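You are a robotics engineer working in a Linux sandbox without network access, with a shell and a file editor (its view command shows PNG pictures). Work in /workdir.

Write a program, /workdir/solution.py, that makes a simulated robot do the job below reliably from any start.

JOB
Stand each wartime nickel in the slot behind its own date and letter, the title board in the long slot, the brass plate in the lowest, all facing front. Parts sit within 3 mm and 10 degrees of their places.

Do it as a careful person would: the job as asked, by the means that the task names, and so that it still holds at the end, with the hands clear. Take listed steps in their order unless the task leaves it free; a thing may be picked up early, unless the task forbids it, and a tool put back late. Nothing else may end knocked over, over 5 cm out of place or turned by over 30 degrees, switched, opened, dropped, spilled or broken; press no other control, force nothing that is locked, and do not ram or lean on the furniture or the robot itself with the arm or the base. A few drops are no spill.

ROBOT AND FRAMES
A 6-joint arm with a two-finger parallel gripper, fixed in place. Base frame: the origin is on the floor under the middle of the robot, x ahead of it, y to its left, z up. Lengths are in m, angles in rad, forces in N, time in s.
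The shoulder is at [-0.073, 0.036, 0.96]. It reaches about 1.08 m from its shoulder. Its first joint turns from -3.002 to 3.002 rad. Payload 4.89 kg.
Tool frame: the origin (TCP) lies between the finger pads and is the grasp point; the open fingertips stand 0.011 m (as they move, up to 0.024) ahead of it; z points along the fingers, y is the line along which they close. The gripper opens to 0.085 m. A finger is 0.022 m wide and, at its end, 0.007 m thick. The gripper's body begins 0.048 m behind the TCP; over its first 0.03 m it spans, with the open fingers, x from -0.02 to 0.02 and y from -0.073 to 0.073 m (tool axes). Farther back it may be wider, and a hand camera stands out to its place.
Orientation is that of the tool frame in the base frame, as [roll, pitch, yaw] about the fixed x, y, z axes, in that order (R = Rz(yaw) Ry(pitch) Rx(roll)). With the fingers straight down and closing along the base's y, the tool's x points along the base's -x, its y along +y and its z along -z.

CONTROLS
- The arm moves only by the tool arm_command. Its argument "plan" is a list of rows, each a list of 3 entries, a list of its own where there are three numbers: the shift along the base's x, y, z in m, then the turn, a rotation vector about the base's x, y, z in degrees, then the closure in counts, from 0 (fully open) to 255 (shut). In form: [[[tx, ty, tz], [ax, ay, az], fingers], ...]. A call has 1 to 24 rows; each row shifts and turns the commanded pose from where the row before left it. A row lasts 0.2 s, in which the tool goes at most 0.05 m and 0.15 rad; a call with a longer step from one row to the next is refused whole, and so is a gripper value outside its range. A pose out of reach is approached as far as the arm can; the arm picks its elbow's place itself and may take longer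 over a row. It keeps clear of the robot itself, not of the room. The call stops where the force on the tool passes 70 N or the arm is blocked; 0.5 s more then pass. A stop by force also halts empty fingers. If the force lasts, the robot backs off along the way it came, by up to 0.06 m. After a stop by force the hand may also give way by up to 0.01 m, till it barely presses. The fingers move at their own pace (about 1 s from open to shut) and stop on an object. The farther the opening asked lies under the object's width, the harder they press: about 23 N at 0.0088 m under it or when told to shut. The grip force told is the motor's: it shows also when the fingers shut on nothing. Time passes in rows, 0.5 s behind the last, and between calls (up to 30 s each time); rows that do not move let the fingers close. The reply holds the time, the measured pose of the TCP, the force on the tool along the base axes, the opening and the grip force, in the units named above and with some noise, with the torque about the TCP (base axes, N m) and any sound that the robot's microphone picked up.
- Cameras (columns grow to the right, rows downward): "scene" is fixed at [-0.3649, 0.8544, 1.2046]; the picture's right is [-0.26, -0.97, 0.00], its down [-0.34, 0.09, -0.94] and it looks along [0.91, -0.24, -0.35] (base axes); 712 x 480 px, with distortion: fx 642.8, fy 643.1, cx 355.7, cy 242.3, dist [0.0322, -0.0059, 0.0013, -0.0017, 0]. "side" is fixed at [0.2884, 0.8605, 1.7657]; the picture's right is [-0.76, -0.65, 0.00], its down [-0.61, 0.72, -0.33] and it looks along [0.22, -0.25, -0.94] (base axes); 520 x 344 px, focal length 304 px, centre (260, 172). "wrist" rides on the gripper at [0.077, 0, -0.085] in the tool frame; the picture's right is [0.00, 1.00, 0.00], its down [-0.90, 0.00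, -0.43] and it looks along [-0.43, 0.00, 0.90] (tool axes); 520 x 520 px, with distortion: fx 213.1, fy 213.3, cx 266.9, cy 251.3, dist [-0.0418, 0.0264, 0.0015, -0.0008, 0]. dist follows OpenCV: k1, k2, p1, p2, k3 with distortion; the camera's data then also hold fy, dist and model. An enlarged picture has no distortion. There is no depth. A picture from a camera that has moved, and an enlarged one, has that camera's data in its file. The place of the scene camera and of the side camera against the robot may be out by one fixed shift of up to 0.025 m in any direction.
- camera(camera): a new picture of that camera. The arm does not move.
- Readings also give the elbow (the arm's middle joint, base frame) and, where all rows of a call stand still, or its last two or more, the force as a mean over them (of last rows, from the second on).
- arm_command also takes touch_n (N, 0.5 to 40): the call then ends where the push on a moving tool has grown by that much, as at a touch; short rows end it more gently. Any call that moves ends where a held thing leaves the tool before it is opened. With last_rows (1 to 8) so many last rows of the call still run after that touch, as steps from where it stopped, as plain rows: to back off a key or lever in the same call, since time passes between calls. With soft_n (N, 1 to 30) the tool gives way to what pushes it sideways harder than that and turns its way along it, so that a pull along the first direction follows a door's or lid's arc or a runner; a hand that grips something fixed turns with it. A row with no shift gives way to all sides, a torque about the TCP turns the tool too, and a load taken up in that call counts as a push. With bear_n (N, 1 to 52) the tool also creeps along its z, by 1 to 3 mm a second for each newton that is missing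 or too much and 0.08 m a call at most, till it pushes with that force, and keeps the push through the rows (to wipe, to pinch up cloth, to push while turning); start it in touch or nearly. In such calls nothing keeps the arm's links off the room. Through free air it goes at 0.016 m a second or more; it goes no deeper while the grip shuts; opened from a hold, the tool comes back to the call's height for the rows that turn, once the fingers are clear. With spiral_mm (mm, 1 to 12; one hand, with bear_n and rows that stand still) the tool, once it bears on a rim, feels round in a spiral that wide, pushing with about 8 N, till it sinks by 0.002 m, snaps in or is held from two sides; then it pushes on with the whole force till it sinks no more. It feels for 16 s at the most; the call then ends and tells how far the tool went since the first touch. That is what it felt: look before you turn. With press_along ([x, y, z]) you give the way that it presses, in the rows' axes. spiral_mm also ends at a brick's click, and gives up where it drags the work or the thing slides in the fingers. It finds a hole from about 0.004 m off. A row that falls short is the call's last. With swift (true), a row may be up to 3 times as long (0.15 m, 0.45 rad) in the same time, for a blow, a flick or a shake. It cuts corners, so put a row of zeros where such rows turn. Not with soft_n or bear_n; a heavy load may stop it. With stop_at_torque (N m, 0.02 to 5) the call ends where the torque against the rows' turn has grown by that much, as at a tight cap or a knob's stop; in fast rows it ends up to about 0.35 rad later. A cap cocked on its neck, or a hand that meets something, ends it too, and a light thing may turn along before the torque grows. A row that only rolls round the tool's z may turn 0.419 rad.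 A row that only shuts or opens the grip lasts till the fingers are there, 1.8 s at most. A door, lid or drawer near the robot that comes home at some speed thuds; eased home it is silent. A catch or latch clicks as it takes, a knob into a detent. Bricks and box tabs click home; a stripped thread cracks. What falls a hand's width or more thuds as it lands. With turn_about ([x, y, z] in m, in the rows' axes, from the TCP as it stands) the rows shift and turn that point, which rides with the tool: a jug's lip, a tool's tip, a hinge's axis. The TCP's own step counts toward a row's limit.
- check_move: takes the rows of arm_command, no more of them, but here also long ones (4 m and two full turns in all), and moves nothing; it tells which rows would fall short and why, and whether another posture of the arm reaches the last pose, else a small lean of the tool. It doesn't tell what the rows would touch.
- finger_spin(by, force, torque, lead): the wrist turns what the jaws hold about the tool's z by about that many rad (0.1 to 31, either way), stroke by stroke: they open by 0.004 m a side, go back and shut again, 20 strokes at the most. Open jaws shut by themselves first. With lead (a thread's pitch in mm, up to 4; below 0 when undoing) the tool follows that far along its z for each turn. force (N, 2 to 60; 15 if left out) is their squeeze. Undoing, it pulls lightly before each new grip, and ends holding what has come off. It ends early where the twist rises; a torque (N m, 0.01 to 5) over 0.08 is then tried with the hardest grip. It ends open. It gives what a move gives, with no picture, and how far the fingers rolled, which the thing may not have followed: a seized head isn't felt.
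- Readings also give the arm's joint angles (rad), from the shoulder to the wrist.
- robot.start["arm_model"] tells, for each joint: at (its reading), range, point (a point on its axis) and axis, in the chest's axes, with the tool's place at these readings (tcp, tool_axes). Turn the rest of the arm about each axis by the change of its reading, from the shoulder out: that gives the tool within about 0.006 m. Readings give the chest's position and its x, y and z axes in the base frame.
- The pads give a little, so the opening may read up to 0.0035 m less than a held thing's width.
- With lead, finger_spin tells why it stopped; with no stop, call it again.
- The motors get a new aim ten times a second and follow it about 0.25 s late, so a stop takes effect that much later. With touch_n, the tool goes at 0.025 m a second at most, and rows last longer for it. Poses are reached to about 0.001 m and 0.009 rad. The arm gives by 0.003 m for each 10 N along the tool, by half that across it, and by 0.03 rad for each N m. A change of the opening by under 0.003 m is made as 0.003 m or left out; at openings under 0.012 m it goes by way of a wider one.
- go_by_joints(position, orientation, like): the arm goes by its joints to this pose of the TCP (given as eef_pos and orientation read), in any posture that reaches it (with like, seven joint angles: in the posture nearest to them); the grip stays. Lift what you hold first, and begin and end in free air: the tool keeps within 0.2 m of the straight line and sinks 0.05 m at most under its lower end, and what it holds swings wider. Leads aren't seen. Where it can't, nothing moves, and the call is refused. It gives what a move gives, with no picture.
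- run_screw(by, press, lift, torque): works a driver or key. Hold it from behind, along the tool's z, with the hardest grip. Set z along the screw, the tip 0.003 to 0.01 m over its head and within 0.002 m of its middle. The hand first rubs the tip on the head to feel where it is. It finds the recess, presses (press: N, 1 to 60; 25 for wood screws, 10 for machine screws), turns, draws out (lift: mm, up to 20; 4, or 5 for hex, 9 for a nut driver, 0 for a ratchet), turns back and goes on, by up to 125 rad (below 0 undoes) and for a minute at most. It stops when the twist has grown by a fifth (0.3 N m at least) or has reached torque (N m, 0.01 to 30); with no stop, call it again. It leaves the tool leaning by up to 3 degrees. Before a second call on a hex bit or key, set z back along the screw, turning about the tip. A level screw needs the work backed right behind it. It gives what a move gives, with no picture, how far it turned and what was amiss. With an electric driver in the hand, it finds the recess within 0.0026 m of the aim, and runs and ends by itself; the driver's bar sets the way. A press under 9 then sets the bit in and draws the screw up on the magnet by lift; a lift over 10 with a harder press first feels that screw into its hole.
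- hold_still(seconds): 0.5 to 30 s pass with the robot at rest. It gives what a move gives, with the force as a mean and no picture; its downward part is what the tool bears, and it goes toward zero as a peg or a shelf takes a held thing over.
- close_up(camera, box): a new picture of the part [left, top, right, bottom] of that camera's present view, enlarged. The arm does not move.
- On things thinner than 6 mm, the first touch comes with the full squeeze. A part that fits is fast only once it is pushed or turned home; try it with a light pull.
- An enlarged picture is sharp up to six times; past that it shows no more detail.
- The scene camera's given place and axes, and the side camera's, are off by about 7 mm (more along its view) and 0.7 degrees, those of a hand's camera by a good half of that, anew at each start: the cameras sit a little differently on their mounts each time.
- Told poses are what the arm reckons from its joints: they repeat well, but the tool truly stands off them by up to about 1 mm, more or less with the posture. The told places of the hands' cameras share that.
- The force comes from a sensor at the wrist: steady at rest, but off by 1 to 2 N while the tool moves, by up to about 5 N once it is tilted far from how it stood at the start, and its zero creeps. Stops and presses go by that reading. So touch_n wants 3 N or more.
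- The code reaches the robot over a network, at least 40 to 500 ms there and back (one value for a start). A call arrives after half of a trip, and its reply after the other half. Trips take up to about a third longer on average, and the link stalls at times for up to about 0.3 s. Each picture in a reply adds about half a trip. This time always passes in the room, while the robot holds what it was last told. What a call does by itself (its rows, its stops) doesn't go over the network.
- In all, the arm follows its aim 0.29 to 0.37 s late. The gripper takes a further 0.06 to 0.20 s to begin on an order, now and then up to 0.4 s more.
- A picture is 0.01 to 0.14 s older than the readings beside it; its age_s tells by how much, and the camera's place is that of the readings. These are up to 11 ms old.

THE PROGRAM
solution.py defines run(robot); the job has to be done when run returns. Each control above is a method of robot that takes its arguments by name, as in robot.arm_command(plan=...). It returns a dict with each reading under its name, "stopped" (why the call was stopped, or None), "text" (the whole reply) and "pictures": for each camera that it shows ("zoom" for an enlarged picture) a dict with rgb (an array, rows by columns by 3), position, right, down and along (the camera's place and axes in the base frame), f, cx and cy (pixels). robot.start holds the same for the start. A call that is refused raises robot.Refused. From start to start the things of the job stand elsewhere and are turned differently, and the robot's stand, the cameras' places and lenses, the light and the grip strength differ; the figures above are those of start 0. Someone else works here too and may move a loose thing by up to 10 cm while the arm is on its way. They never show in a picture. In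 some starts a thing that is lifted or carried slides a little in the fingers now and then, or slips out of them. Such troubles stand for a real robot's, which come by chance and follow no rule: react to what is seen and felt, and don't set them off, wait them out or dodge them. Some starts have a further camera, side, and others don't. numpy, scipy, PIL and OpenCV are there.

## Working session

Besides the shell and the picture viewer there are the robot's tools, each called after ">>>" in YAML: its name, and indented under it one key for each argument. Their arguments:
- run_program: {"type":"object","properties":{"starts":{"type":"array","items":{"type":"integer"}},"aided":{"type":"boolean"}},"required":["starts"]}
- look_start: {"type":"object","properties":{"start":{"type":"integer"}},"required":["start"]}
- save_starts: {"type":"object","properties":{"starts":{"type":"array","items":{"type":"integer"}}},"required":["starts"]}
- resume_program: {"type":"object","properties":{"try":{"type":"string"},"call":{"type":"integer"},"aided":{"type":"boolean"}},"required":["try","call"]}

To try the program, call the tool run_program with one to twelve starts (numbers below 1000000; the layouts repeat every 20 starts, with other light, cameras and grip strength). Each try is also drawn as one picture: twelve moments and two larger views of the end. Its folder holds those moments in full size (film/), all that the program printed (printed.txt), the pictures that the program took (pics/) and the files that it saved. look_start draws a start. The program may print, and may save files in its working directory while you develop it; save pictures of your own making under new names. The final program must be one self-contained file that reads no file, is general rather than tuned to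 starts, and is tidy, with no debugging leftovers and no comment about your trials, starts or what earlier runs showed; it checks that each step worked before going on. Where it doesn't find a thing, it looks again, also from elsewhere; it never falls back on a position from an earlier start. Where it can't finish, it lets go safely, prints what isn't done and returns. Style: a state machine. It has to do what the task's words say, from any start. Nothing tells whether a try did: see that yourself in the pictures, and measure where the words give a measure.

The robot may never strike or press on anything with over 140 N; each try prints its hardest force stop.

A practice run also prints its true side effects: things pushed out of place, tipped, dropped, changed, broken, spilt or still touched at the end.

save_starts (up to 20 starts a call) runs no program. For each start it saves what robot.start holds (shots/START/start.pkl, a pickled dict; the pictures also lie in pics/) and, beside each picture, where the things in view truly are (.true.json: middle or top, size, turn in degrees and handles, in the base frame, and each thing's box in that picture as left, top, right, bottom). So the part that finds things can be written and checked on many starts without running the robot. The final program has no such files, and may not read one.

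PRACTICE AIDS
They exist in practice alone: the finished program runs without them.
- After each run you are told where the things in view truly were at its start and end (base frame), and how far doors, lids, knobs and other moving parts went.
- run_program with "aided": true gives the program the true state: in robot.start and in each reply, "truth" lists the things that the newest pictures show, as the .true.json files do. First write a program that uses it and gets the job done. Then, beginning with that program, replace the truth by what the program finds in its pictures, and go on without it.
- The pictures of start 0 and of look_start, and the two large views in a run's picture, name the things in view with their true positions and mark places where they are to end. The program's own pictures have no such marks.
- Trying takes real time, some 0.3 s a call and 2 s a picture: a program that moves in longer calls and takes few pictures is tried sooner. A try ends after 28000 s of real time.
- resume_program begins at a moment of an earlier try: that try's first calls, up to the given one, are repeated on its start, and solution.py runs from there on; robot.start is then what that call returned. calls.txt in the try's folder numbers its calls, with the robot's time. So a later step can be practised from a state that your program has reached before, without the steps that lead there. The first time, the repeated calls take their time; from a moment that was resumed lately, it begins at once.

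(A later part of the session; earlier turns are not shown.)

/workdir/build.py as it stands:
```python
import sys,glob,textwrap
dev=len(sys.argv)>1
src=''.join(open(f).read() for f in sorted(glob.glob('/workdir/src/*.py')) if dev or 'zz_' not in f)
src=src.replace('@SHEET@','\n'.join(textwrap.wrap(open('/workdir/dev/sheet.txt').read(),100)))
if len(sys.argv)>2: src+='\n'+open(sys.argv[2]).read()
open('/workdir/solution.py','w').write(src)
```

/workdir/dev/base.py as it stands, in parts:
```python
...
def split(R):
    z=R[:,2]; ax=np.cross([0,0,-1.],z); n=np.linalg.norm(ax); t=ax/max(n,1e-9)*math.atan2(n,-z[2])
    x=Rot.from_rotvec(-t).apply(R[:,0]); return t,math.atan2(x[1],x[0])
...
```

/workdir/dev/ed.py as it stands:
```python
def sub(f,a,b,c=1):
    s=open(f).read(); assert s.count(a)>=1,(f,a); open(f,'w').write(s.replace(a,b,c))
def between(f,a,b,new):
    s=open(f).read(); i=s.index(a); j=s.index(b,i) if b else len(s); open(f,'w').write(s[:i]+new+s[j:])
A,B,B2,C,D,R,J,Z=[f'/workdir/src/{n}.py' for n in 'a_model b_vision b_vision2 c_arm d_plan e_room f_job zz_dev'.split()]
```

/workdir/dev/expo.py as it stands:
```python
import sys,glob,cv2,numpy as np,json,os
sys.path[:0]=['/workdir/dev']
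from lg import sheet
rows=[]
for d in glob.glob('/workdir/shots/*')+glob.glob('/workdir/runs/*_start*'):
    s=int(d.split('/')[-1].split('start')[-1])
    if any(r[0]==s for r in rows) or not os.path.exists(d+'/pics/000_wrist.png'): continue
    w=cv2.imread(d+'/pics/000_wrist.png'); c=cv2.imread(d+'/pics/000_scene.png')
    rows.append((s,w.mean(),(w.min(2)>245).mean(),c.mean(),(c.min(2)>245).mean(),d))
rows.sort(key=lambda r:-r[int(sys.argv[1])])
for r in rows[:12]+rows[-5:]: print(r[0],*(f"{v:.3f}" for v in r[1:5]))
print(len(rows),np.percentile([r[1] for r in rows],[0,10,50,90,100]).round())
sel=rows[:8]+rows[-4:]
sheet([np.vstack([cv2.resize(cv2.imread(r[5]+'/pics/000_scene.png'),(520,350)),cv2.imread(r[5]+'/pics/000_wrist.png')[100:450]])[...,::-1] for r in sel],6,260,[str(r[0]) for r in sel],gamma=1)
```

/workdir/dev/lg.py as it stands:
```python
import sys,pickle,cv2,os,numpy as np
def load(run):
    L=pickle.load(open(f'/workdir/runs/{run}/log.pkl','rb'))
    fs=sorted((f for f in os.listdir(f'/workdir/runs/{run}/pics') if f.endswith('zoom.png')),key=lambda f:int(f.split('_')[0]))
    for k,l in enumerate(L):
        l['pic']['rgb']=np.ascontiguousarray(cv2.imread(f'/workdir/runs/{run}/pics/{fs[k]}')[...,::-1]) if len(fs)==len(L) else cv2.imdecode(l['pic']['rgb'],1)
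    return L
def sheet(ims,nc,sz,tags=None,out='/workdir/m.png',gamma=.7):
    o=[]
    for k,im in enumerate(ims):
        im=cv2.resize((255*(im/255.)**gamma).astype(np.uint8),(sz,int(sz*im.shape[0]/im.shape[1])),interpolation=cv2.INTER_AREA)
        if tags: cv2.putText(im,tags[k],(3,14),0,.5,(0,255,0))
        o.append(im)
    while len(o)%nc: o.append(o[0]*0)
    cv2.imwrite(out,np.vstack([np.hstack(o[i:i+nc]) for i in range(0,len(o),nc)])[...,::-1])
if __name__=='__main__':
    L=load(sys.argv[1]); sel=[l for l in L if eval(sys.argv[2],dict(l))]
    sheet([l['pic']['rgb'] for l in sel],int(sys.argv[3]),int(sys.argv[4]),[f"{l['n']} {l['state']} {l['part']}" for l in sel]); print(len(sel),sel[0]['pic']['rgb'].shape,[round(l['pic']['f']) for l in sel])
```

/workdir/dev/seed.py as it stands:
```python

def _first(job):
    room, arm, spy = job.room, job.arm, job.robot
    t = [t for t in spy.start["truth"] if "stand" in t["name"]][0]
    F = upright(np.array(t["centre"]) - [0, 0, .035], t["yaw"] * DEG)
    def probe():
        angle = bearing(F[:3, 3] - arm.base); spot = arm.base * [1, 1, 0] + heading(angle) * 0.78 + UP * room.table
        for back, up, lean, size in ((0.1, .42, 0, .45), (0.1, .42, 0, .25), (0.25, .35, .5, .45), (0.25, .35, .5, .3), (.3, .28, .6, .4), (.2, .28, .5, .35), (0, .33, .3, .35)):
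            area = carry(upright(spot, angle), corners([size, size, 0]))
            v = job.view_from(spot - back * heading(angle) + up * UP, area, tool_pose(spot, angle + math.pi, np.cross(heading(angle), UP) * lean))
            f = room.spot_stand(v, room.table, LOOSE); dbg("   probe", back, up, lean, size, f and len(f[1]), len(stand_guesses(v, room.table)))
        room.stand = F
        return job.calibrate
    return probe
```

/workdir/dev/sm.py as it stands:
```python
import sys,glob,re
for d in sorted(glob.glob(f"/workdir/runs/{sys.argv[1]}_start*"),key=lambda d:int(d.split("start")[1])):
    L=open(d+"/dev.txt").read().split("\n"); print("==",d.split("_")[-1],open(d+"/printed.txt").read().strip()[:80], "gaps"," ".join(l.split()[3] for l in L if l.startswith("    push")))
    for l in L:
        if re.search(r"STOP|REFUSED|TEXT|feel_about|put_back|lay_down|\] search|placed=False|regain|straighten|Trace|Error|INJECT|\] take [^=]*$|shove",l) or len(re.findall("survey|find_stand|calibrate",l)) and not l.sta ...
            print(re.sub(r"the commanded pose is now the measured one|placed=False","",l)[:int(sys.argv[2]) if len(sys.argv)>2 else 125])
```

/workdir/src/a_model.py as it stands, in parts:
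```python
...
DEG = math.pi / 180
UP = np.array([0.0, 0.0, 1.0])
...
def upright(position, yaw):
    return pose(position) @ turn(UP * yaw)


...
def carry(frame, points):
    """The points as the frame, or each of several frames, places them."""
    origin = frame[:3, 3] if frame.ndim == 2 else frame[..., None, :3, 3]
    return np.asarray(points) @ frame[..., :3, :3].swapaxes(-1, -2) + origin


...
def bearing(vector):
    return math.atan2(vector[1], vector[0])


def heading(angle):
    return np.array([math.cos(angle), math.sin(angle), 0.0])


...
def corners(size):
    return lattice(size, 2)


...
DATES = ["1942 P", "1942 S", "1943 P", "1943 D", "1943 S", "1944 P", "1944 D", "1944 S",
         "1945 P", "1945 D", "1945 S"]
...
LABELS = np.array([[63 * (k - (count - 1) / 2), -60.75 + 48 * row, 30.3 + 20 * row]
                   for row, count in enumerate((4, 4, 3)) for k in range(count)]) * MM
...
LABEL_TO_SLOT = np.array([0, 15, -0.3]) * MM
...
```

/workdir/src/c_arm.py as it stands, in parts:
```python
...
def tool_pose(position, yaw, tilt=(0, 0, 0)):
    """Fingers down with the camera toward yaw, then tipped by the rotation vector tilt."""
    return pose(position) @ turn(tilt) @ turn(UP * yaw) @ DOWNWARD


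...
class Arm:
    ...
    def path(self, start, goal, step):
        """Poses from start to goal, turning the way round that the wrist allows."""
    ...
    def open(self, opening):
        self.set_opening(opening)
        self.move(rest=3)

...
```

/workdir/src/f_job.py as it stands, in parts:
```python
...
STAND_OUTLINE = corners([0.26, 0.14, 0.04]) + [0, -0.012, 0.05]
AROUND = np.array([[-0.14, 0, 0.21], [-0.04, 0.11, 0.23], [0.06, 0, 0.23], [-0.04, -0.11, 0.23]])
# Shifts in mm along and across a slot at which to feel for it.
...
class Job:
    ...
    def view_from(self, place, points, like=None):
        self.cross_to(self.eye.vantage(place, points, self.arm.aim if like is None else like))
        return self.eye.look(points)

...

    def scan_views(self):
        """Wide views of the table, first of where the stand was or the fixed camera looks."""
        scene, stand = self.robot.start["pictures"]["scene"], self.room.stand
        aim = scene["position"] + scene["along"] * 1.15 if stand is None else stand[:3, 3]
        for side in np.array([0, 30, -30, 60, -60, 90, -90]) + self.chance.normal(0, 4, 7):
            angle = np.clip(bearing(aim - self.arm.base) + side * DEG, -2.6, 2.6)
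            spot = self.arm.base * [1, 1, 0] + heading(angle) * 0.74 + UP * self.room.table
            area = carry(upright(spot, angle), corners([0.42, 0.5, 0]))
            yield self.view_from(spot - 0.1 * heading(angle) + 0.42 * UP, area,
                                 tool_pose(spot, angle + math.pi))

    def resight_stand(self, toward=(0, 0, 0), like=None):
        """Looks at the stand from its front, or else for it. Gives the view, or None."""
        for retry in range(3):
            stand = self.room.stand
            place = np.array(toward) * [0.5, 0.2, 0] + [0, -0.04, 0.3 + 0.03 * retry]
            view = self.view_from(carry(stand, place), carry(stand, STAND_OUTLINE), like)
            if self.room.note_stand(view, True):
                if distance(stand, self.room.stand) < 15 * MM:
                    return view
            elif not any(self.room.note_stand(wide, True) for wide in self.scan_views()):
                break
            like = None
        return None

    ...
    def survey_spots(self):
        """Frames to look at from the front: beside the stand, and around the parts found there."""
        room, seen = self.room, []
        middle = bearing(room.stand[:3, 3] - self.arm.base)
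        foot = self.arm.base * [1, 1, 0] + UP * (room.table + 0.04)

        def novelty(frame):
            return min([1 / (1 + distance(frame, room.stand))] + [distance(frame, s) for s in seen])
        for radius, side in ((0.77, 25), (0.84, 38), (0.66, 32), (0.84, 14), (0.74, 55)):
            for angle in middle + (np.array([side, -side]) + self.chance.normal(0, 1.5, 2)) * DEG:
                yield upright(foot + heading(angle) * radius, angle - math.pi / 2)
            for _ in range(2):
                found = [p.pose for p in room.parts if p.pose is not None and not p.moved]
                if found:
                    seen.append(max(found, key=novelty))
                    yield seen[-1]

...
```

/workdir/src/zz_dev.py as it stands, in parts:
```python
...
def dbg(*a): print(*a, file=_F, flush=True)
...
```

>>> run_program:
  starts: [126,151]
  aided: true

```text
start 126: the program ran to its end; ended at 1375 s after 536 calls; force stops 0; side effects: none; picture: runs/022_start126/film.png
truly, at the start (base frame, m): stepped coin stand middle [0.635, 0.682, 0.796], turned -155.0 degrees; wartime nickel holder middle [0.752, 0.46, 0.793], turned -56.0 degrees; wartime nickel holder middle [0.274, 0.791, 0.793], turned -47.0 degrees; wartime nickel holder middle [0.741, 0.356, 0.793], turned -56.0 degrees; wartime nickel holder middle [0.268, 0.894, 0.793], turned -47.0 degrees; wartime nickel holder middle [0.377, 0.777, 0.793], turned -47.0 degrees; wartime nickel holder middle [0.796, 0.393, 0.793], turned -56.0 degrees; wartime nickel holder middle [0.22, 0.849, 0.793], turned -47.0 degrees; wartime nickel holder middle [0.697, 0.423, 0.793], turned -56.0 degrees; wartime nickel holder middle [0.786, 0.29, 0.793], turned -56.0 degrees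; wartime nickel holder middle [0.329, 0.732, 0.793], turned -47.0 degrees; wartime nickel holder middle [0.323, 0.836, 0.793], turned -47.0 degrees; title board middle [0.854, 0.432, 0.81], turned -56.0 degrees; brass plate middle [0.374, 0.883, 0.782], turned -47.0 degrees
truly, at the end (base frame, m): stepped coin stand middle [0.635, 0.682, 0.796], turned -155.0 degrees; wartime nickel holder middle [0.701, 0.764, 0.808], turned -155.0 degrees; wartime nickel holder middle [0.644, 0.737, 0.807], turned -155.0 degrees; wartime nickel holder middle [0.587, 0.711, 0.807], turned -155.0 degrees; wartime nickel holder middle [0.529, 0.684, 0.806], turned -155.0 degrees; wartime nickel holder middle [0.721, 0.721, 0.828], turned -155.0 degrees; wartime nickel holder middle [0.664, 0.694, 0.827], turned -155.0 degrees; wartime nickel holder middle [0.607, 0.667, 0.827], turned -155.0 degrees; wartime nickel holder middle [0.55, 0.64, 0.826], turned -155.0 degrees; wartime nickel holder middle [0.712, 0.664, 0.848], turned -155.0 degrees; wartime nickel holder middle [0.655, 0.637, 0.847], turned -155.0 degrees; wartime nickel holder middle [0.598, 0.61, 0.847], turned -155.0 degrees; title board middle [0.671, 0.604, 0.856], turned -155.0 degrees; brass plate middle [0.598, 0.762, 0.781], turned -155.0 degrees; first nickel board middle [0.324, 0.836, 0.768], turned -47.0 degrees; nickel middle [0.68, 0.945, 0.763], turned 40.0 degrees
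All parts stand in their slots.

start 151: the program ran to its end; ended at 1173 s after 463 calls; force stops 0; side effects: none; picture: runs/022_start151/film.png
truly, at the start (base frame, m): stepped coin stand middle [0.529, 0.64, 0.796], turned 61.0 degrees; wartime nickel holder middle [0.662, 0.493, 0.793], turned -47.0 degrees; wartime nickel holder middle [0.247, 0.791, 0.793], turned -43.0 degrees; wartime nickel holder middle [0.669, 0.39, 0.793], turned -47.0 degrees; wartime nickel holder middle [0.232, 0.893, 0.793], turned -43.0 degrees; wartime nickel holder middle [0.35, 0.785, 0.793], turned -43.0 degrees; wartime nickel holder middle [0.717, 0.435, 0.793], turned -47.0 degrees; wartime nickel holder middle [0.188, 0.845, 0.793], turned -43.0 degrees; wartime nickel holder middle [0.614, 0.448, 0.793], turned -47.0 degrees; wartime nickel holder middle [0.724, 0.331, 0.793], turned -47.0 degrees; wartime nickel holder middle [0.306, 0.737, 0.793], turned -43.0 degrees; wartime nickel holder middle [0.291, 0.839, 0.793], turned -43.0 degrees; title board middle [0.768, 0.483, 0.81], turned -47.0 degrees; brass plate middle [0.338, 0.891, 0.782], turned -43.0 degrees; second nickel board middle [0.719, 0.436, 0.774], turned -47.0 degrees
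truly, at the end (base frame, m): stepped coin stand middle [0.529, 0.641, 0.796], turned 61.0 degrees; wartime nickel holder middle [0.523, 0.536, 0.808], turned 61.0 degrees; wartime nickel holder middle [0.554, 0.591, 0.808], turned 61.0 degrees; wartime nickel holder middle [0.584, 0.646, 0.808], turned 61.0 degrees; wartime nickel holder middle [0.614, 0.701, 0.808], turned 61.0 degrees; wartime nickel holder middle [0.481, 0.559, 0.827], turned 61.0 degrees; wartime nickel holder middle [0.511, 0.614, 0.827], turned 61.0 degrees; wartime nickel holder middle [0.542, 0.669, 0.827], turned 61.0 degrees; wartime nickel holder middle [0.572, 0.725, 0.827], turned 61.0 degrees; wartime nickel holder middle [0.454, 0.61, 0.847], turned 61.0 degrees; wartime nickel holder middle [0.484, 0.665, 0.847], turned 61.0 degrees; wartime nickel holder middle [0.515, 0.72, 0.847], turned 61.0 degrees; title board middle [0.453, 0.682, 0.855], turned 61.0 degrees; brass plate middle [0.607, 0.597, 0.783], turned 61.0 degrees; second nickel board middle [0.716, 0.433, 0.774], turned -47.0 degrees; nickel middle [0.876, 0.656, 0.763], turned -35.0 degrees
truly, parts that move: scale tare button slides from 0 (shut) to 2 (open) mm: -0 at the start, -0 to -0 on the way, -0 at the end
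All parts stand in their slots.
```

```bash
cd /workdir; grep -E "probe|calibrate|survey" runs/022_start126/dev.txt runs/022_start151/dev.txt | cut -d: -f2- | cut -c1-170; python3 dev/sm.py 022 | cut -c1-140; grep -c "sight_slot" runs/022_start1*/dev.txt; grep -E "sight_slot|verify" runs/022_start126/dev.txt | awk '{print $1,$4}' | tr '\n' ' '; python3 dev/lg.py 022_start126 "n<=32" 5 310
```

```text
   probe 0.1 0.42 0 0.45 None 6
   probe 0.1 0.42 0 0.25 None 1
   probe 0.25 0.35 0.5 0.45 None 6
   probe 0.25 0.35 0.5 0.3 None 6
   probe 0.3 0.28 0.6 0.4 None 6
   probe 0.2 0.28 0.5 0.35 None 6
   probe 0 0.33 0.3 0.35 6 6
[0-14 t25 c3.4] probe  
[14-26 t59 c6.0] calibrate  mount[  0.9  -0.1  -5.   -6.2 -12.9  -1.6] table 0.7615 err[-0.3 -1.8  0.5] yaw0.2 tilt1/1 [634.8 684.  761.5] -154.79
[26-34 t84 c4.6] survey  missing []
   probe 0.1 0.42 0 0.45 11 6
   probe 0.1 0.42 0 0.25 11 6
   probe 0.25 0.35 0.5 0.45 None 6
   probe 0.25 0.35 0.5 0.3 11 6
   probe 0.3 0.28 0.6 0.4 None 6
   probe 0.2 0.28 0.5 0.35 None 6
   probe 0 0.33 0.3 0.35 11 6
[0-14 t27 c4.7] probe  
[14-26 t62 c5.3] calibrate  mount[-1.4  0.3  7.5 -2.9 -2.1 -3.9] table 0.7627 err[0.2 0.9 1.7] yaw0.3 tilt1/1 [528.8 640.3 762.7] 61.29
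[26-34 t87 c4.5] survey  missing []
[368-389 t985 c4.4] survey brass plate missing ['brass plate']
== start126 All parts stand in their slots. gaps 0.7 0.9 1.0 0.5 0.9 1.1 -0.2 0.5 0.8 3.9 0.9 38.9 28.0 29.0 28.7 29.1 28.3 28.8 37.3 27.6 1
[26-34 t84 c4.6] survey  missing []
   STOP 206 sight_slot stopped in row 23: the held thing left the tool;  [510.1 711.1 969.7] [0.5, -0.6, 0.1]
   TEXT 206 heard: thud
    noted 1943 D  seen4 at[448.5 735.3 763.5] up1.00 err[-1.4 -0.5  0.2] yaw-0.1 tilt87/90
[206-215 t560 c2.4] search 1943 D 
[226-232 t617 c0.0] lay_down 1943 D 
    noted 1943 D  seen4 at[739.8 356.5 779.9] up1.00 err[-0.1  0.1 -0.5] yaw0.4 tilt86/90
[232-241 t639 c1.8] search 1943 D 
[252-259 t694 c0.0] lay_down 1943 D 
    noted 1943 D  seen2 at[348.3 751.9 793.7] up-0.05 err[-1.2 -1.3  0.8] yaw-0.4 tilt3/5
[259-267 t709 c0.5] search 1943 D 
[430-490 t1261 c0.4] feel_about title board 
== start151 All parts stand in their slots. gaps 0.3 0.6 0.6 -1.7 -0.3 0.5 0.3 -0.2 0.6 0.3 0.4 0.3 7.2 6.9 5.9 6.0 6.2 -1.9
[26-34 t87 c4.5] survey  missing []
   TEXT 388 out of reach, approached as far as the arm can: row 7 (row 7: the arm would meet the robot's body; short by 0.036
[368-389 t985 c4.4] survey brass plate missing ['brass plate']
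    noted brass plate  seen3 at[331.9 885.  783.7] up-0.05 err[-0.9 -2.   1.8] yaw0.7 tilt3/8
[389-397 t1003 c2.3] search brass plate 
[423-448 t1128 c0.1] feel_about brass plate 
runs/022_start126/dev.txt:18
runs/022_start151/dev.txt:14
[49-52 sight_slot [60-62 verify [71-74 sight_slot [82-85 verify [99-102 sight_slot [109-111 verify [120-123 sight_slot [131-134 verify [149-152 sight_slot [159-162 verify [177-180 sight_slot [191-194 verify STOP stopped [205-206 sight_slot [226-226 sight_slot [252-252 sight_slot [277-280 sight_slot [289-291 verify [304-307 sight_slot [318-321 verify [337-340 sight_slot [351-354 verify [367-370 sight_slot [381-384 verify [398-401 sight_slot [409-411 verify [419-422 sight_slot [425-427 sight_slot [493-495 verify [505-508 sight_slot [519-521 verify 16 (520, 520, 3) [344, 686, 240, 450, 271, 252, 303, 374, 365, 359, 449, 335, 341, 345, 346, 342]
```

View /workdir/m.png

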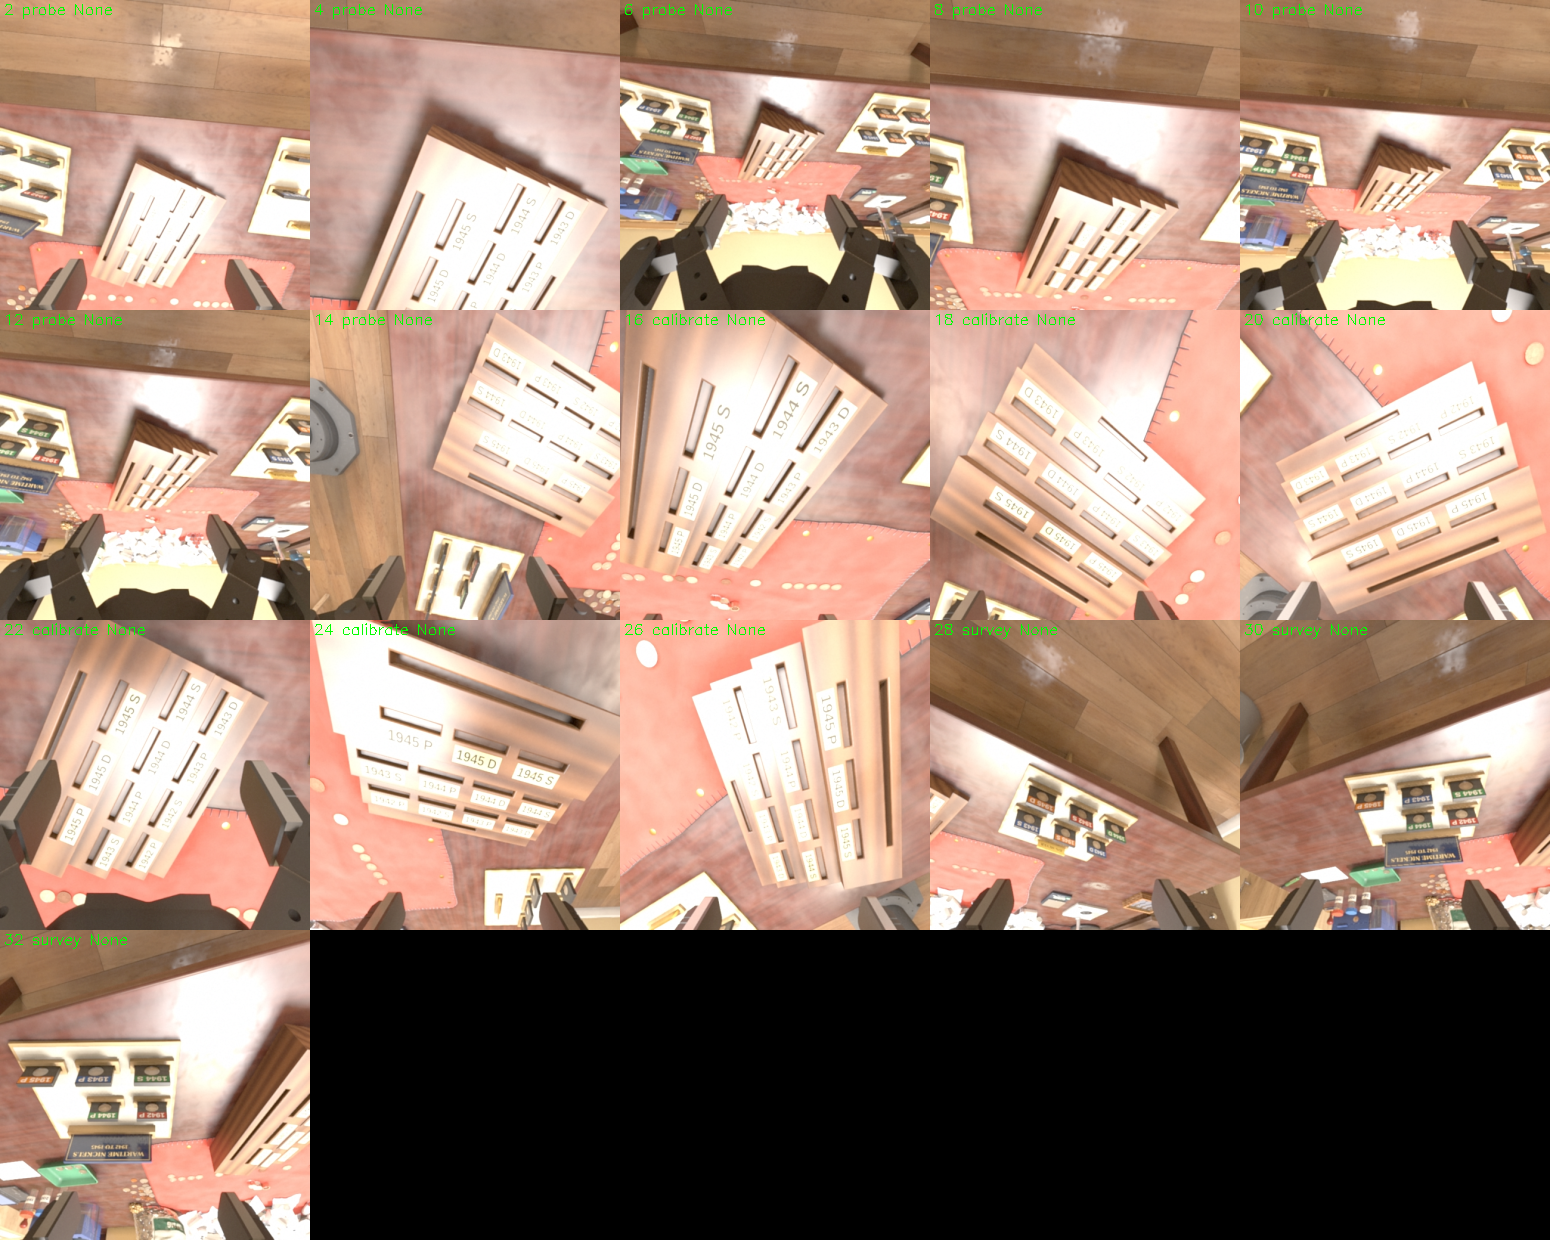

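```bash
cd /workdir && python3 - <<'E'
import glob,pickle,json,numpy as np,math
out=[]
for d in glob.glob('shots/*'):
    s=pickle.load(open(d+'/start.pkl','rb')); sc=s['pictures']['scene']
    T=[t for f in glob.glob(d+'/pics/*.true.json') for t in (lambda j: j if isinstance(j,list) else j.get('things',j))(json.load(open(f))) if 'stand' in t['name']]
    if not T: continue
    c=np.array(T[0].get('centre',T[0].get('middle'))); b=np.array(s['chest position'])+s['arm_model']['point'][0]
    aim=np.array(sc['position'])+np.array(sc['along'])*1.15
    a=lambda v: math.degrees(math.atan2(*(v-b)[1::-1]))
    out.append((int(d[6:]),round(a(c)-a(aim)),round(np.hypot(*(c-b)[:2]),2)))
print(sorted(out,key=lambda o:o[1]))
E
grep -n "survey_spots" -A16 src/f_job.py | head -5; grep -n "" runs/022_start151/dev.txt | sed -n '/368-389/,+3p;/sight_part brass/p' | cut -c1-150 | head; grep -B6 "368-389" runs/022_start151/dev.txt | cut -c1-150
```

```text
[(147, -22, np.float64(0.73)), (13, -22, np.float64(0.67)), (150, -22, np.float64(0.79)), (141, -22, np.float64(0.77)), (152, -21, np.float64(0.77)), (11, -21, np.float64(0.79)), (153, -21, np.float64(0.67)), (154, -20, np.float64(0.72)), (145, -17, np.float64(0.71)), (149, -17, np.float64(0.66)), (1, -17, np.float64(0.77)), (142, -15, np.float64(0.79)), (3, -13, np.float64(0.89)), (144, -12, np.float64(0.75)), (126, -12, np.float64(0.89)), (155, -9, np.float64(0.69)), (7, -7, np.float64(0.73)), (186, -7, np.float64(0.89)), (2, -6, np.float64(0.79)), (151, -5, np.float64(0.79)), (14, -5, np.float64(0.72)), (15, -5, np.float64(0.69)), (16, -5, np.float64(0.69)), (166, -3, np.float64(0.89)), (148, -1, np.float64(0.76)), (8, 7, np.float64(0.76)), (19, 10, np.float64(0.76)), (10, 11, np.float64(0.79)), (9, 13, np.float64(0.66)), (6, 13, np.float64(0.89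)), (0, 13, np.float64(0.81)), (12, 13, np.float64(0.77)), (143, 14, np.float64(0.89)), (146, 14, np.float64(0.89)), (17, 15, np.float64(0.77)), (206, 15, np.float64(0.89)), (18, 17, np.float64(0.76)), (4, 17, np.float64(0.75)), (140, 17, np.float64(0.81)), (5, 21, np.float64(0.71))]
183:    def survey_spots(self):
184-        """Frames to look at from the front: beside the stand, and around the parts found there."""
185-        room, seen = self.room, []
186-        middle = bearing(room.stand[:3, 3] - self.arm.base)
187-        foot = self.arm.base * [1, 1, 0] + UP * (room.table + 0.04)
95:[364-368 t928 c0.1] sight_part brass plate 
97:[368-389 t985 c4.4] survey brass plate missing ['brass plate']
98:[389-389 t985 c0.0] choose brass plate brass plate
99:    outline 0.64 [328.9 884.5 783.1]
100:    noted brass plate placed=False seen3 at[331.9 885.  783.7] up-0.05 err[-0.9 -2.   1.8] yaw0.7 tilt3/8
102:[397-397 t1003 c0.0] sight_part brass plate err[-0.9 -2.   1.8] yaw0.7 tilt3/8
    push 12N gap 0.3 at[-0.1 -1.   0.3] rot[ 0.1 -0.4 -0. ] [0.7, 1.2, 11.7] [-0.09, 0.09, 0.02]
[351-359 t912 c0.1] insert title board 
    noted title board placed=True seen3 [-0.3 -0.4 -0.3] [-0.1  0.1  0.1] err[-0.6  0.8 -0.6] yaw0.4 tilt1/1
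[362-364 t921 c0.2] verify title board 
[364-368 t928 c0.1] sight_part brass plate 
   TEXT 388 out of reach, approached as far as the arm can: row 7 (row 7: the arm would meet the robot's body; short by 0.036 m and 0.07 rad)
[368-389 t985 c4.4] survey brass plate missing ['brass plate']
```

```bash
cd /workdir && python3 - <<'E'
import sys; sys.path[:0]=['dev']
from ed import *
between(J,"    def scan_views(self):","    def resight_stand(",'''    def scan_views(self):
        """Views of the table about where the stand was or the fixed camera looks.

        Wide ones come first; in a bright light only the close ones show the labels' lettering.
        """
        scene, stand = self.robot.start["pictures"]["scene"], self.room.stand
        aim = scene["position"] + scene["along"] * 1.15 if stand is None else stand[:3, 3]
        for (radius, inward, height, step), side in itertools.product(SCANS, (0, 1, 2, -1, -2)):
            angle = bearing(aim - self.arm.base) + (side + self.chance.normal(0, 0.2)) * step * DEG
            spot = self.arm.base * [1, 1, 0] + heading(angle) * radius + UP * self.room.table
            area = carry(upright(spot, angle), corners([height + 0.03, height + 0.08, 0]))
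            yield self.view_from(spot - inward * heading(angle) + height * UP, area,
                                 tool_pose(spot, angle + math.pi))

''')
sub(J,"AROUND = np.array(","""# Scans for the stand: how far out to look, from how far inward and above, and degrees apart.
SCANS = [(0.76, 0.1, 0.42, 22), (0.8, 0, 0.32, 12)]
AROUND = np.array(""")
sub(J,"(0.74, 55)","(0.76, 45)")
open('dev/vis.py','w').write('''
def _first(job):
    choose0 = job.choose
    def choose():
        for p in job.room.parts: dbg("   part", p.name, p.pose is not None)
        print("found", sum(p.pose is not None for p in job.room.parts), [n for n in DATES if job.room.named[n].mouth is None or np.linalg.norm(job.room.named[n].mouth - LABELS[DATES.index(n)] - LABEL_TO_SLOT) > .001])
        return None
    job.choose = choose
    return job.find_stand
''')
E
awk 'length>100' src/[a-f]*.py; python3 build.py dev dev/vis.py
```

```text
(no output)
```

>>> save_starts:
  starts: [300,301,302,303,304,305,306,307,308,309,310,311,312,313,314,315,316,317,318,319]

```text
shots/300: start.pkl, pics/000_scene.true.json, pics/000_wrist.true.json, pics/000_side.true.json
shots/301: start.pkl, pics/000_scene.true.json, pics/000_wrist.true.json, pics/000_side.true.json
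shots/302: start.pkl, pics/000_scene.true.json, pics/000_wrist.true.json, pics/000_side.true.json
shots/303: start.pkl, pics/000_scene.true.json, pics/000_wrist.true.json, pics/000_side.true.json
shots/304: start.pkl, pics/000_scene.true.json, pics/000_wrist.true.json, pics/000_side.true.json
shots/305: start.pkl, pics/000_scene.true.json, pics/000_wrist.true.json, pics/000_side.true.json
shots/306: start.pkl, pics/000_scene.true.json, pics/000_wrist.true.json, pics/000_side.true.json
shots/307: start.pkl, pics/000_scene.true.json, pics/000_wrist.true.json, pics/000_side.true.json
shots/308: start.pkl, pics/000_scene.true.json, pics/000_wrist.true.json, pics/000_side.true.json
shots/309: start.pkl, pics/000_scene.true.json, pics/000_wrist.true.json, pics/000_side.true.json
shots/310: start.pkl, pics/000_scene.true.json, pics/000_wrist.true.json, pics/000_side.true.json
shots/311: start.pkl, pics/000_scene.true.json, pics/000_wrist.true.json, pics/000_side.true.json
shots/312: start.pkl, pics/000_scene.true.json, pics/000_wrist.true.json, pics/000_side.true.json
shots/313: start.pkl, pics/000_scene.true.json, pics/000_wrist.true.json, pics/000_side.true.json
shots/314: start.pkl, pics/000_scene.true.json, pics/000_wrist.true.json, pics/000_side.true.json
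shots/315: start.pkl, pics/000_scene.true.json, pics/000_wrist.true.json, pics/000_side.true.json
shots/316: start.pkl, pics/000_scene.true.json, pics/000_wrist.true.json, pics/000_side.true.json
shots/317: start.pkl, pics/000_scene.true.json, pics/000_wrist.true.json, pics/000_side.true.json
shots/318: start.pkl, pics/000_scene.true.json, pics/000_wrist.true.json, pics/000_side.true.json
shots/319: start.pkl, pics/000_scene.true.json, pics/000_wrist.true.json, pics/000_side.true.json
```

>>> save_starts:
  starts: [320,321,322,323,324,325,326,327,328,329,330,331,332,333,334,335,336,337,338,339]

```text
shots/320: start.pkl, pics/000_scene.true.json, pics/000_wrist.true.json, pics/000_side.true.json
shots/321: start.pkl, pics/000_scene.true.json, pics/000_wrist.true.json, pics/000_side.true.json
shots/322: start.pkl, pics/000_scene.true.json, pics/000_wrist.true.json, pics/000_side.true.json
shots/323: start.pkl, pics/000_scene.true.json, pics/000_wrist.true.json, pics/000_side.true.json
shots/324: start.pkl, pics/000_scene.true.json, pics/000_wrist.true.json, pics/000_side.true.json
shots/325: start.pkl, pics/000_scene.true.json, pics/000_wrist.true.json, pics/000_side.true.json
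shots/326: start.pkl, pics/000_scene.true.json, pics/000_wrist.true.json, pics/000_side.true.json
shots/327: start.pkl, pics/000_scene.true.json, pics/000_wrist.true.json, pics/000_side.true.json
shots/328: start.pkl, pics/000_scene.true.json, pics/000_wrist.true.json, pics/000_side.true.json
shots/329: start.pkl, pics/000_scene.true.json, pics/000_wrist.true.json, pics/000_side.true.json
shots/330: start.pkl, pics/000_scene.true.json, pics/000_wrist.true.json, pics/000_side.true.json
shots/331: start.pkl, pics/000_scene.true.json, pics/000_wrist.true.json, pics/000_side.true.json
shots/332: start.pkl, pics/000_scene.true.json, pics/000_wrist.true.json, pics/000_side.true.json
shots/333: start.pkl, pics/000_scene.true.json, pics/000_wrist.true.json, pics/000_side.true.json
shots/334: start.pkl, pics/000_scene.true.json, pics/000_wrist.true.json, pics/000_side.true.json
shots/335: start.pkl, pics/000_scene.true.json, pics/000_wrist.true.json, pics/000_side.true.json
shots/336: start.pkl, pics/000_scene.true.json, pics/000_wrist.true.json, pics/000_side.true.json
shots/337: start.pkl, pics/000_scene.true.json, pics/000_wrist.true.json, pics/000_side.true.json
shots/338: start.pkl, pics/000_scene.true.json, pics/000_wrist.true.json, pics/000_side.true.json
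shots/339: start.pkl, pics/000_scene.true.json, pics/000_wrist.true.json, pics/000_side.true.json
```

>>> save_starts:
  starts: [340,341,342,343,344,345,346,347,348,349,350,351,352,353,354,355,356,357,358,359]

```text
shots/340: start.pkl, pics/000_scene.true.json, pics/000_wrist.true.json, pics/000_side.true.json
shots/341: start.pkl, pics/000_scene.true.json, pics/000_wrist.true.json, pics/000_side.true.json
shots/342: start.pkl, pics/000_scene.true.json, pics/000_wrist.true.json, pics/000_side.true.json
shots/343: start.pkl, pics/000_scene.true.json, pics/000_wrist.true.json, pics/000_side.true.json
shots/344: start.pkl, pics/000_scene.true.json, pics/000_wrist.true.json, pics/000_side.true.json
shots/345: start.pkl, pics/000_scene.true.json, pics/000_wrist.true.json, pics/000_side.true.json
shots/346: start.pkl, pics/000_scene.true.json, pics/000_wrist.true.json, pics/000_side.true.json
shots/347: start.pkl, pics/000_scene.true.json, pics/000_wrist.true.json, pics/000_side.true.json
shots/348: start.pkl, pics/000_scene.true.json, pics/000_wrist.true.json, pics/000_side.true.json
shots/349: start.pkl, pics/000_scene.true.json, pics/000_wrist.true.json, pics/000_side.true.json
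shots/350: start.pkl, pics/000_scene.true.json, pics/000_wrist.true.json, pics/000_side.true.json
shots/351: start.pkl, pics/000_scene.true.json, pics/000_wrist.true.json, pics/000_side.true.json
shots/352: start.pkl, pics/000_scene.true.json, pics/000_wrist.true.json, pics/000_side.true.json
shots/353: start.pkl, pics/000_scene.true.json, pics/000_wrist.true.json, pics/000_side.true.json
shots/354: start.pkl, pics/000_scene.true.json, pics/000_wrist.true.json, pics/000_side.true.json
shots/355: start.pkl, pics/000_scene.true.json, pics/000_wrist.true.json, pics/000_side.true.json
shots/356: start.pkl, pics/000_scene.true.json, pics/000_wrist.true.json, pics/000_side.true.json
shots/357: start.pkl, pics/000_scene.true.json, pics/000_wrist.true.json, pics/000_side.true.json
shots/358: start.pkl, pics/000_scene.true.json, pics/000_wrist.true.json, pics/000_side.true.json
shots/359: start.pkl, pics/000_scene.true.json, pics/000_wrist.true.json, pics/000_side.true.json
```

>>> save_starts:
  starts: [360,361,362,363,364,365,366,367,368,369,370,371,372,373,374,375,376,377,378,379]

```text
shots/360: start.pkl, pics/000_scene.true.json, pics/000_wrist.true.json, pics/000_side.true.json
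shots/361: start.pkl, pics/000_scene.true.json, pics/000_wrist.true.json, pics/000_side.true.json
shots/362: start.pkl, pics/000_scene.true.json, pics/000_wrist.true.json, pics/000_side.true.json
shots/363: start.pkl, pics/000_scene.true.json, pics/000_wrist.true.json, pics/000_side.true.json
shots/364: start.pkl, pics/000_scene.true.json, pics/000_wrist.true.json, pics/000_side.true.json
shots/365: start.pkl, pics/000_scene.true.json, pics/000_wrist.true.json, pics/000_side.true.json
shots/366: start.pkl, pics/000_scene.true.json, pics/000_wrist.true.json, pics/000_side.true.json
shots/367: start.pkl, pics/000_scene.true.json, pics/000_wrist.true.json, pics/000_side.true.json
shots/368: start.pkl, pics/000_scene.true.json, pics/000_wrist.true.json, pics/000_side.true.json
shots/369: start.pkl, pics/000_scene.true.json, pics/000_wrist.true.json, pics/000_side.true.json
shots/370: start.pkl, pics/000_scene.true.json, pics/000_wrist.true.json, pics/000_side.true.json
shots/371: start.pkl, pics/000_scene.true.json, pics/000_wrist.true.json, pics/000_side.true.json
shots/372: start.pkl, pics/000_scene.true.json, pics/000_wrist.true.json, pics/000_side.true.json
shots/373: start.pkl, pics/000_scene.true.json, pics/000_wrist.true.json, pics/000_side.true.json
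shots/374: start.pkl, pics/000_scene.true.json, pics/000_wrist.true.json, pics/000_side.true.json
shots/375: start.pkl, pics/000_scene.true.json, pics/000_wrist.true.json, pics/000_side.true.json
shots/376: start.pkl, pics/000_scene.true.json, pics/000_wrist.true.json, pics/000_side.true.json
shots/377: start.pkl, pics/000_scene.true.json, pics/000_wrist.true.json, pics/000_side.true.json
shots/378: start.pkl, pics/000_scene.true.json, pics/000_wrist.true.json, pics/000_side.true.json
shots/379: start.pkl, pics/000_scene.true.json, pics/000_wrist.true.json, pics/000_side.true.json
```

```bash
cd /workdir && cat > dev/expo2.py <<'E'
import sys,glob,cv2,numpy as np,os
rows={}
ran={int(d.split('start')[-1]) for d in glob.glob('/workdir/runs/*_start*')}
for d in glob.glob('/workdir/shots/*')+glob.glob('/workdir/runs/*_start*'):
    s=int(d.split('/')[-1].split('start')[-1])
    if s in rows or not os.path.exists(d+'/pics/000_wrist.png'): continue
    w=cv2.imread(d+'/pics/000_wrist.png').astype(np.float32); g=w.mean(2)
    patch=w[450:500,200:320]; hp=patch-cv2.GaussianBlur(patch,(0,0),2)
    g1=cv2.GaussianBlur(g,(0,0),.7); g3=cv2.GaussianBlur(g,(0,0),2.5)
    gm=lambda a: np.hypot(cv2.Sobel(a,-1,1,0),cv2.Sobel(a,-1,0,1))[270:420,60:470]
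    m=gm(g3)>np.percentile(gm(g3),97)
    top=w[:250].reshape(-1,3).mean(0)
    rows[s]=dict(mean=g.mean(),noise=np.median(np.abs(hp))*1.48,sharp=np.percentile(gm(g1)[m],90)/np.percentile(gm(g3)[m],90),rb=np.log(top[2]/top[0]),rg=np.log(top[2]/top[1]))
for k in ('mean','noise','sharp','rb','rg'):
    o=sorted(rows,key=lambda s:rows[s][k]); f=lambda s:f"{s}{'*'*(s in ran)}:{rows[s][k]:.2f}"
    print(k,'low',*map(f,o[:6]),'| med',f"{rows[o[len(o)//2]][k]:.2f}",'| high',*map(f,o[-7:]))
E
python3 dev/expo2.py
```

```text
mean low 53*:60.25 125*:60.73 350:62.79 16*:63.16 313:63.43 307:63.56 | med 82.41 | high 301:103.85 318:104.85 15*:105.14 51*:105.31 39*:107.59 151*:112.61 126*:143.51
noise low 106*:0.60 7*:0.63 37*:0.64 319:0.65 330:0.66 150:0.66 | med 1.24 | high 305:2.27 329:2.31 363:2.32 372:2.34 142:2.37 324:2.40 108*:2.40
sharp low 379:1.82 49*:1.84 354:1.85 111*:1.85 8*:1.86 355:1.86 | med 2.23 | high 102*:2.72 62*:2.74 307:2.84 336:2.85 369:2.87 144:2.89 340:2.96
rb low 126*:0.60 79*:0.60 36*:0.62 350:0.62 307:0.62 363:0.62 | med 0.76 | high 50*:0.87 349:0.87 360:0.87 308:0.89 321:0.95 334:0.95 48*:1.04
rg low 126*:0.29 40*:0.30 363:0.30 307:0.30 350:0.31 102*:0.32 | med 0.38 | high 78*:0.44 122*:0.44 360:0.45 308:0.45 321:0.47 334:0.47 48*:0.55
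```

```bash
cd /workdir && python3 build.py dev
```

```text
(no output)
```

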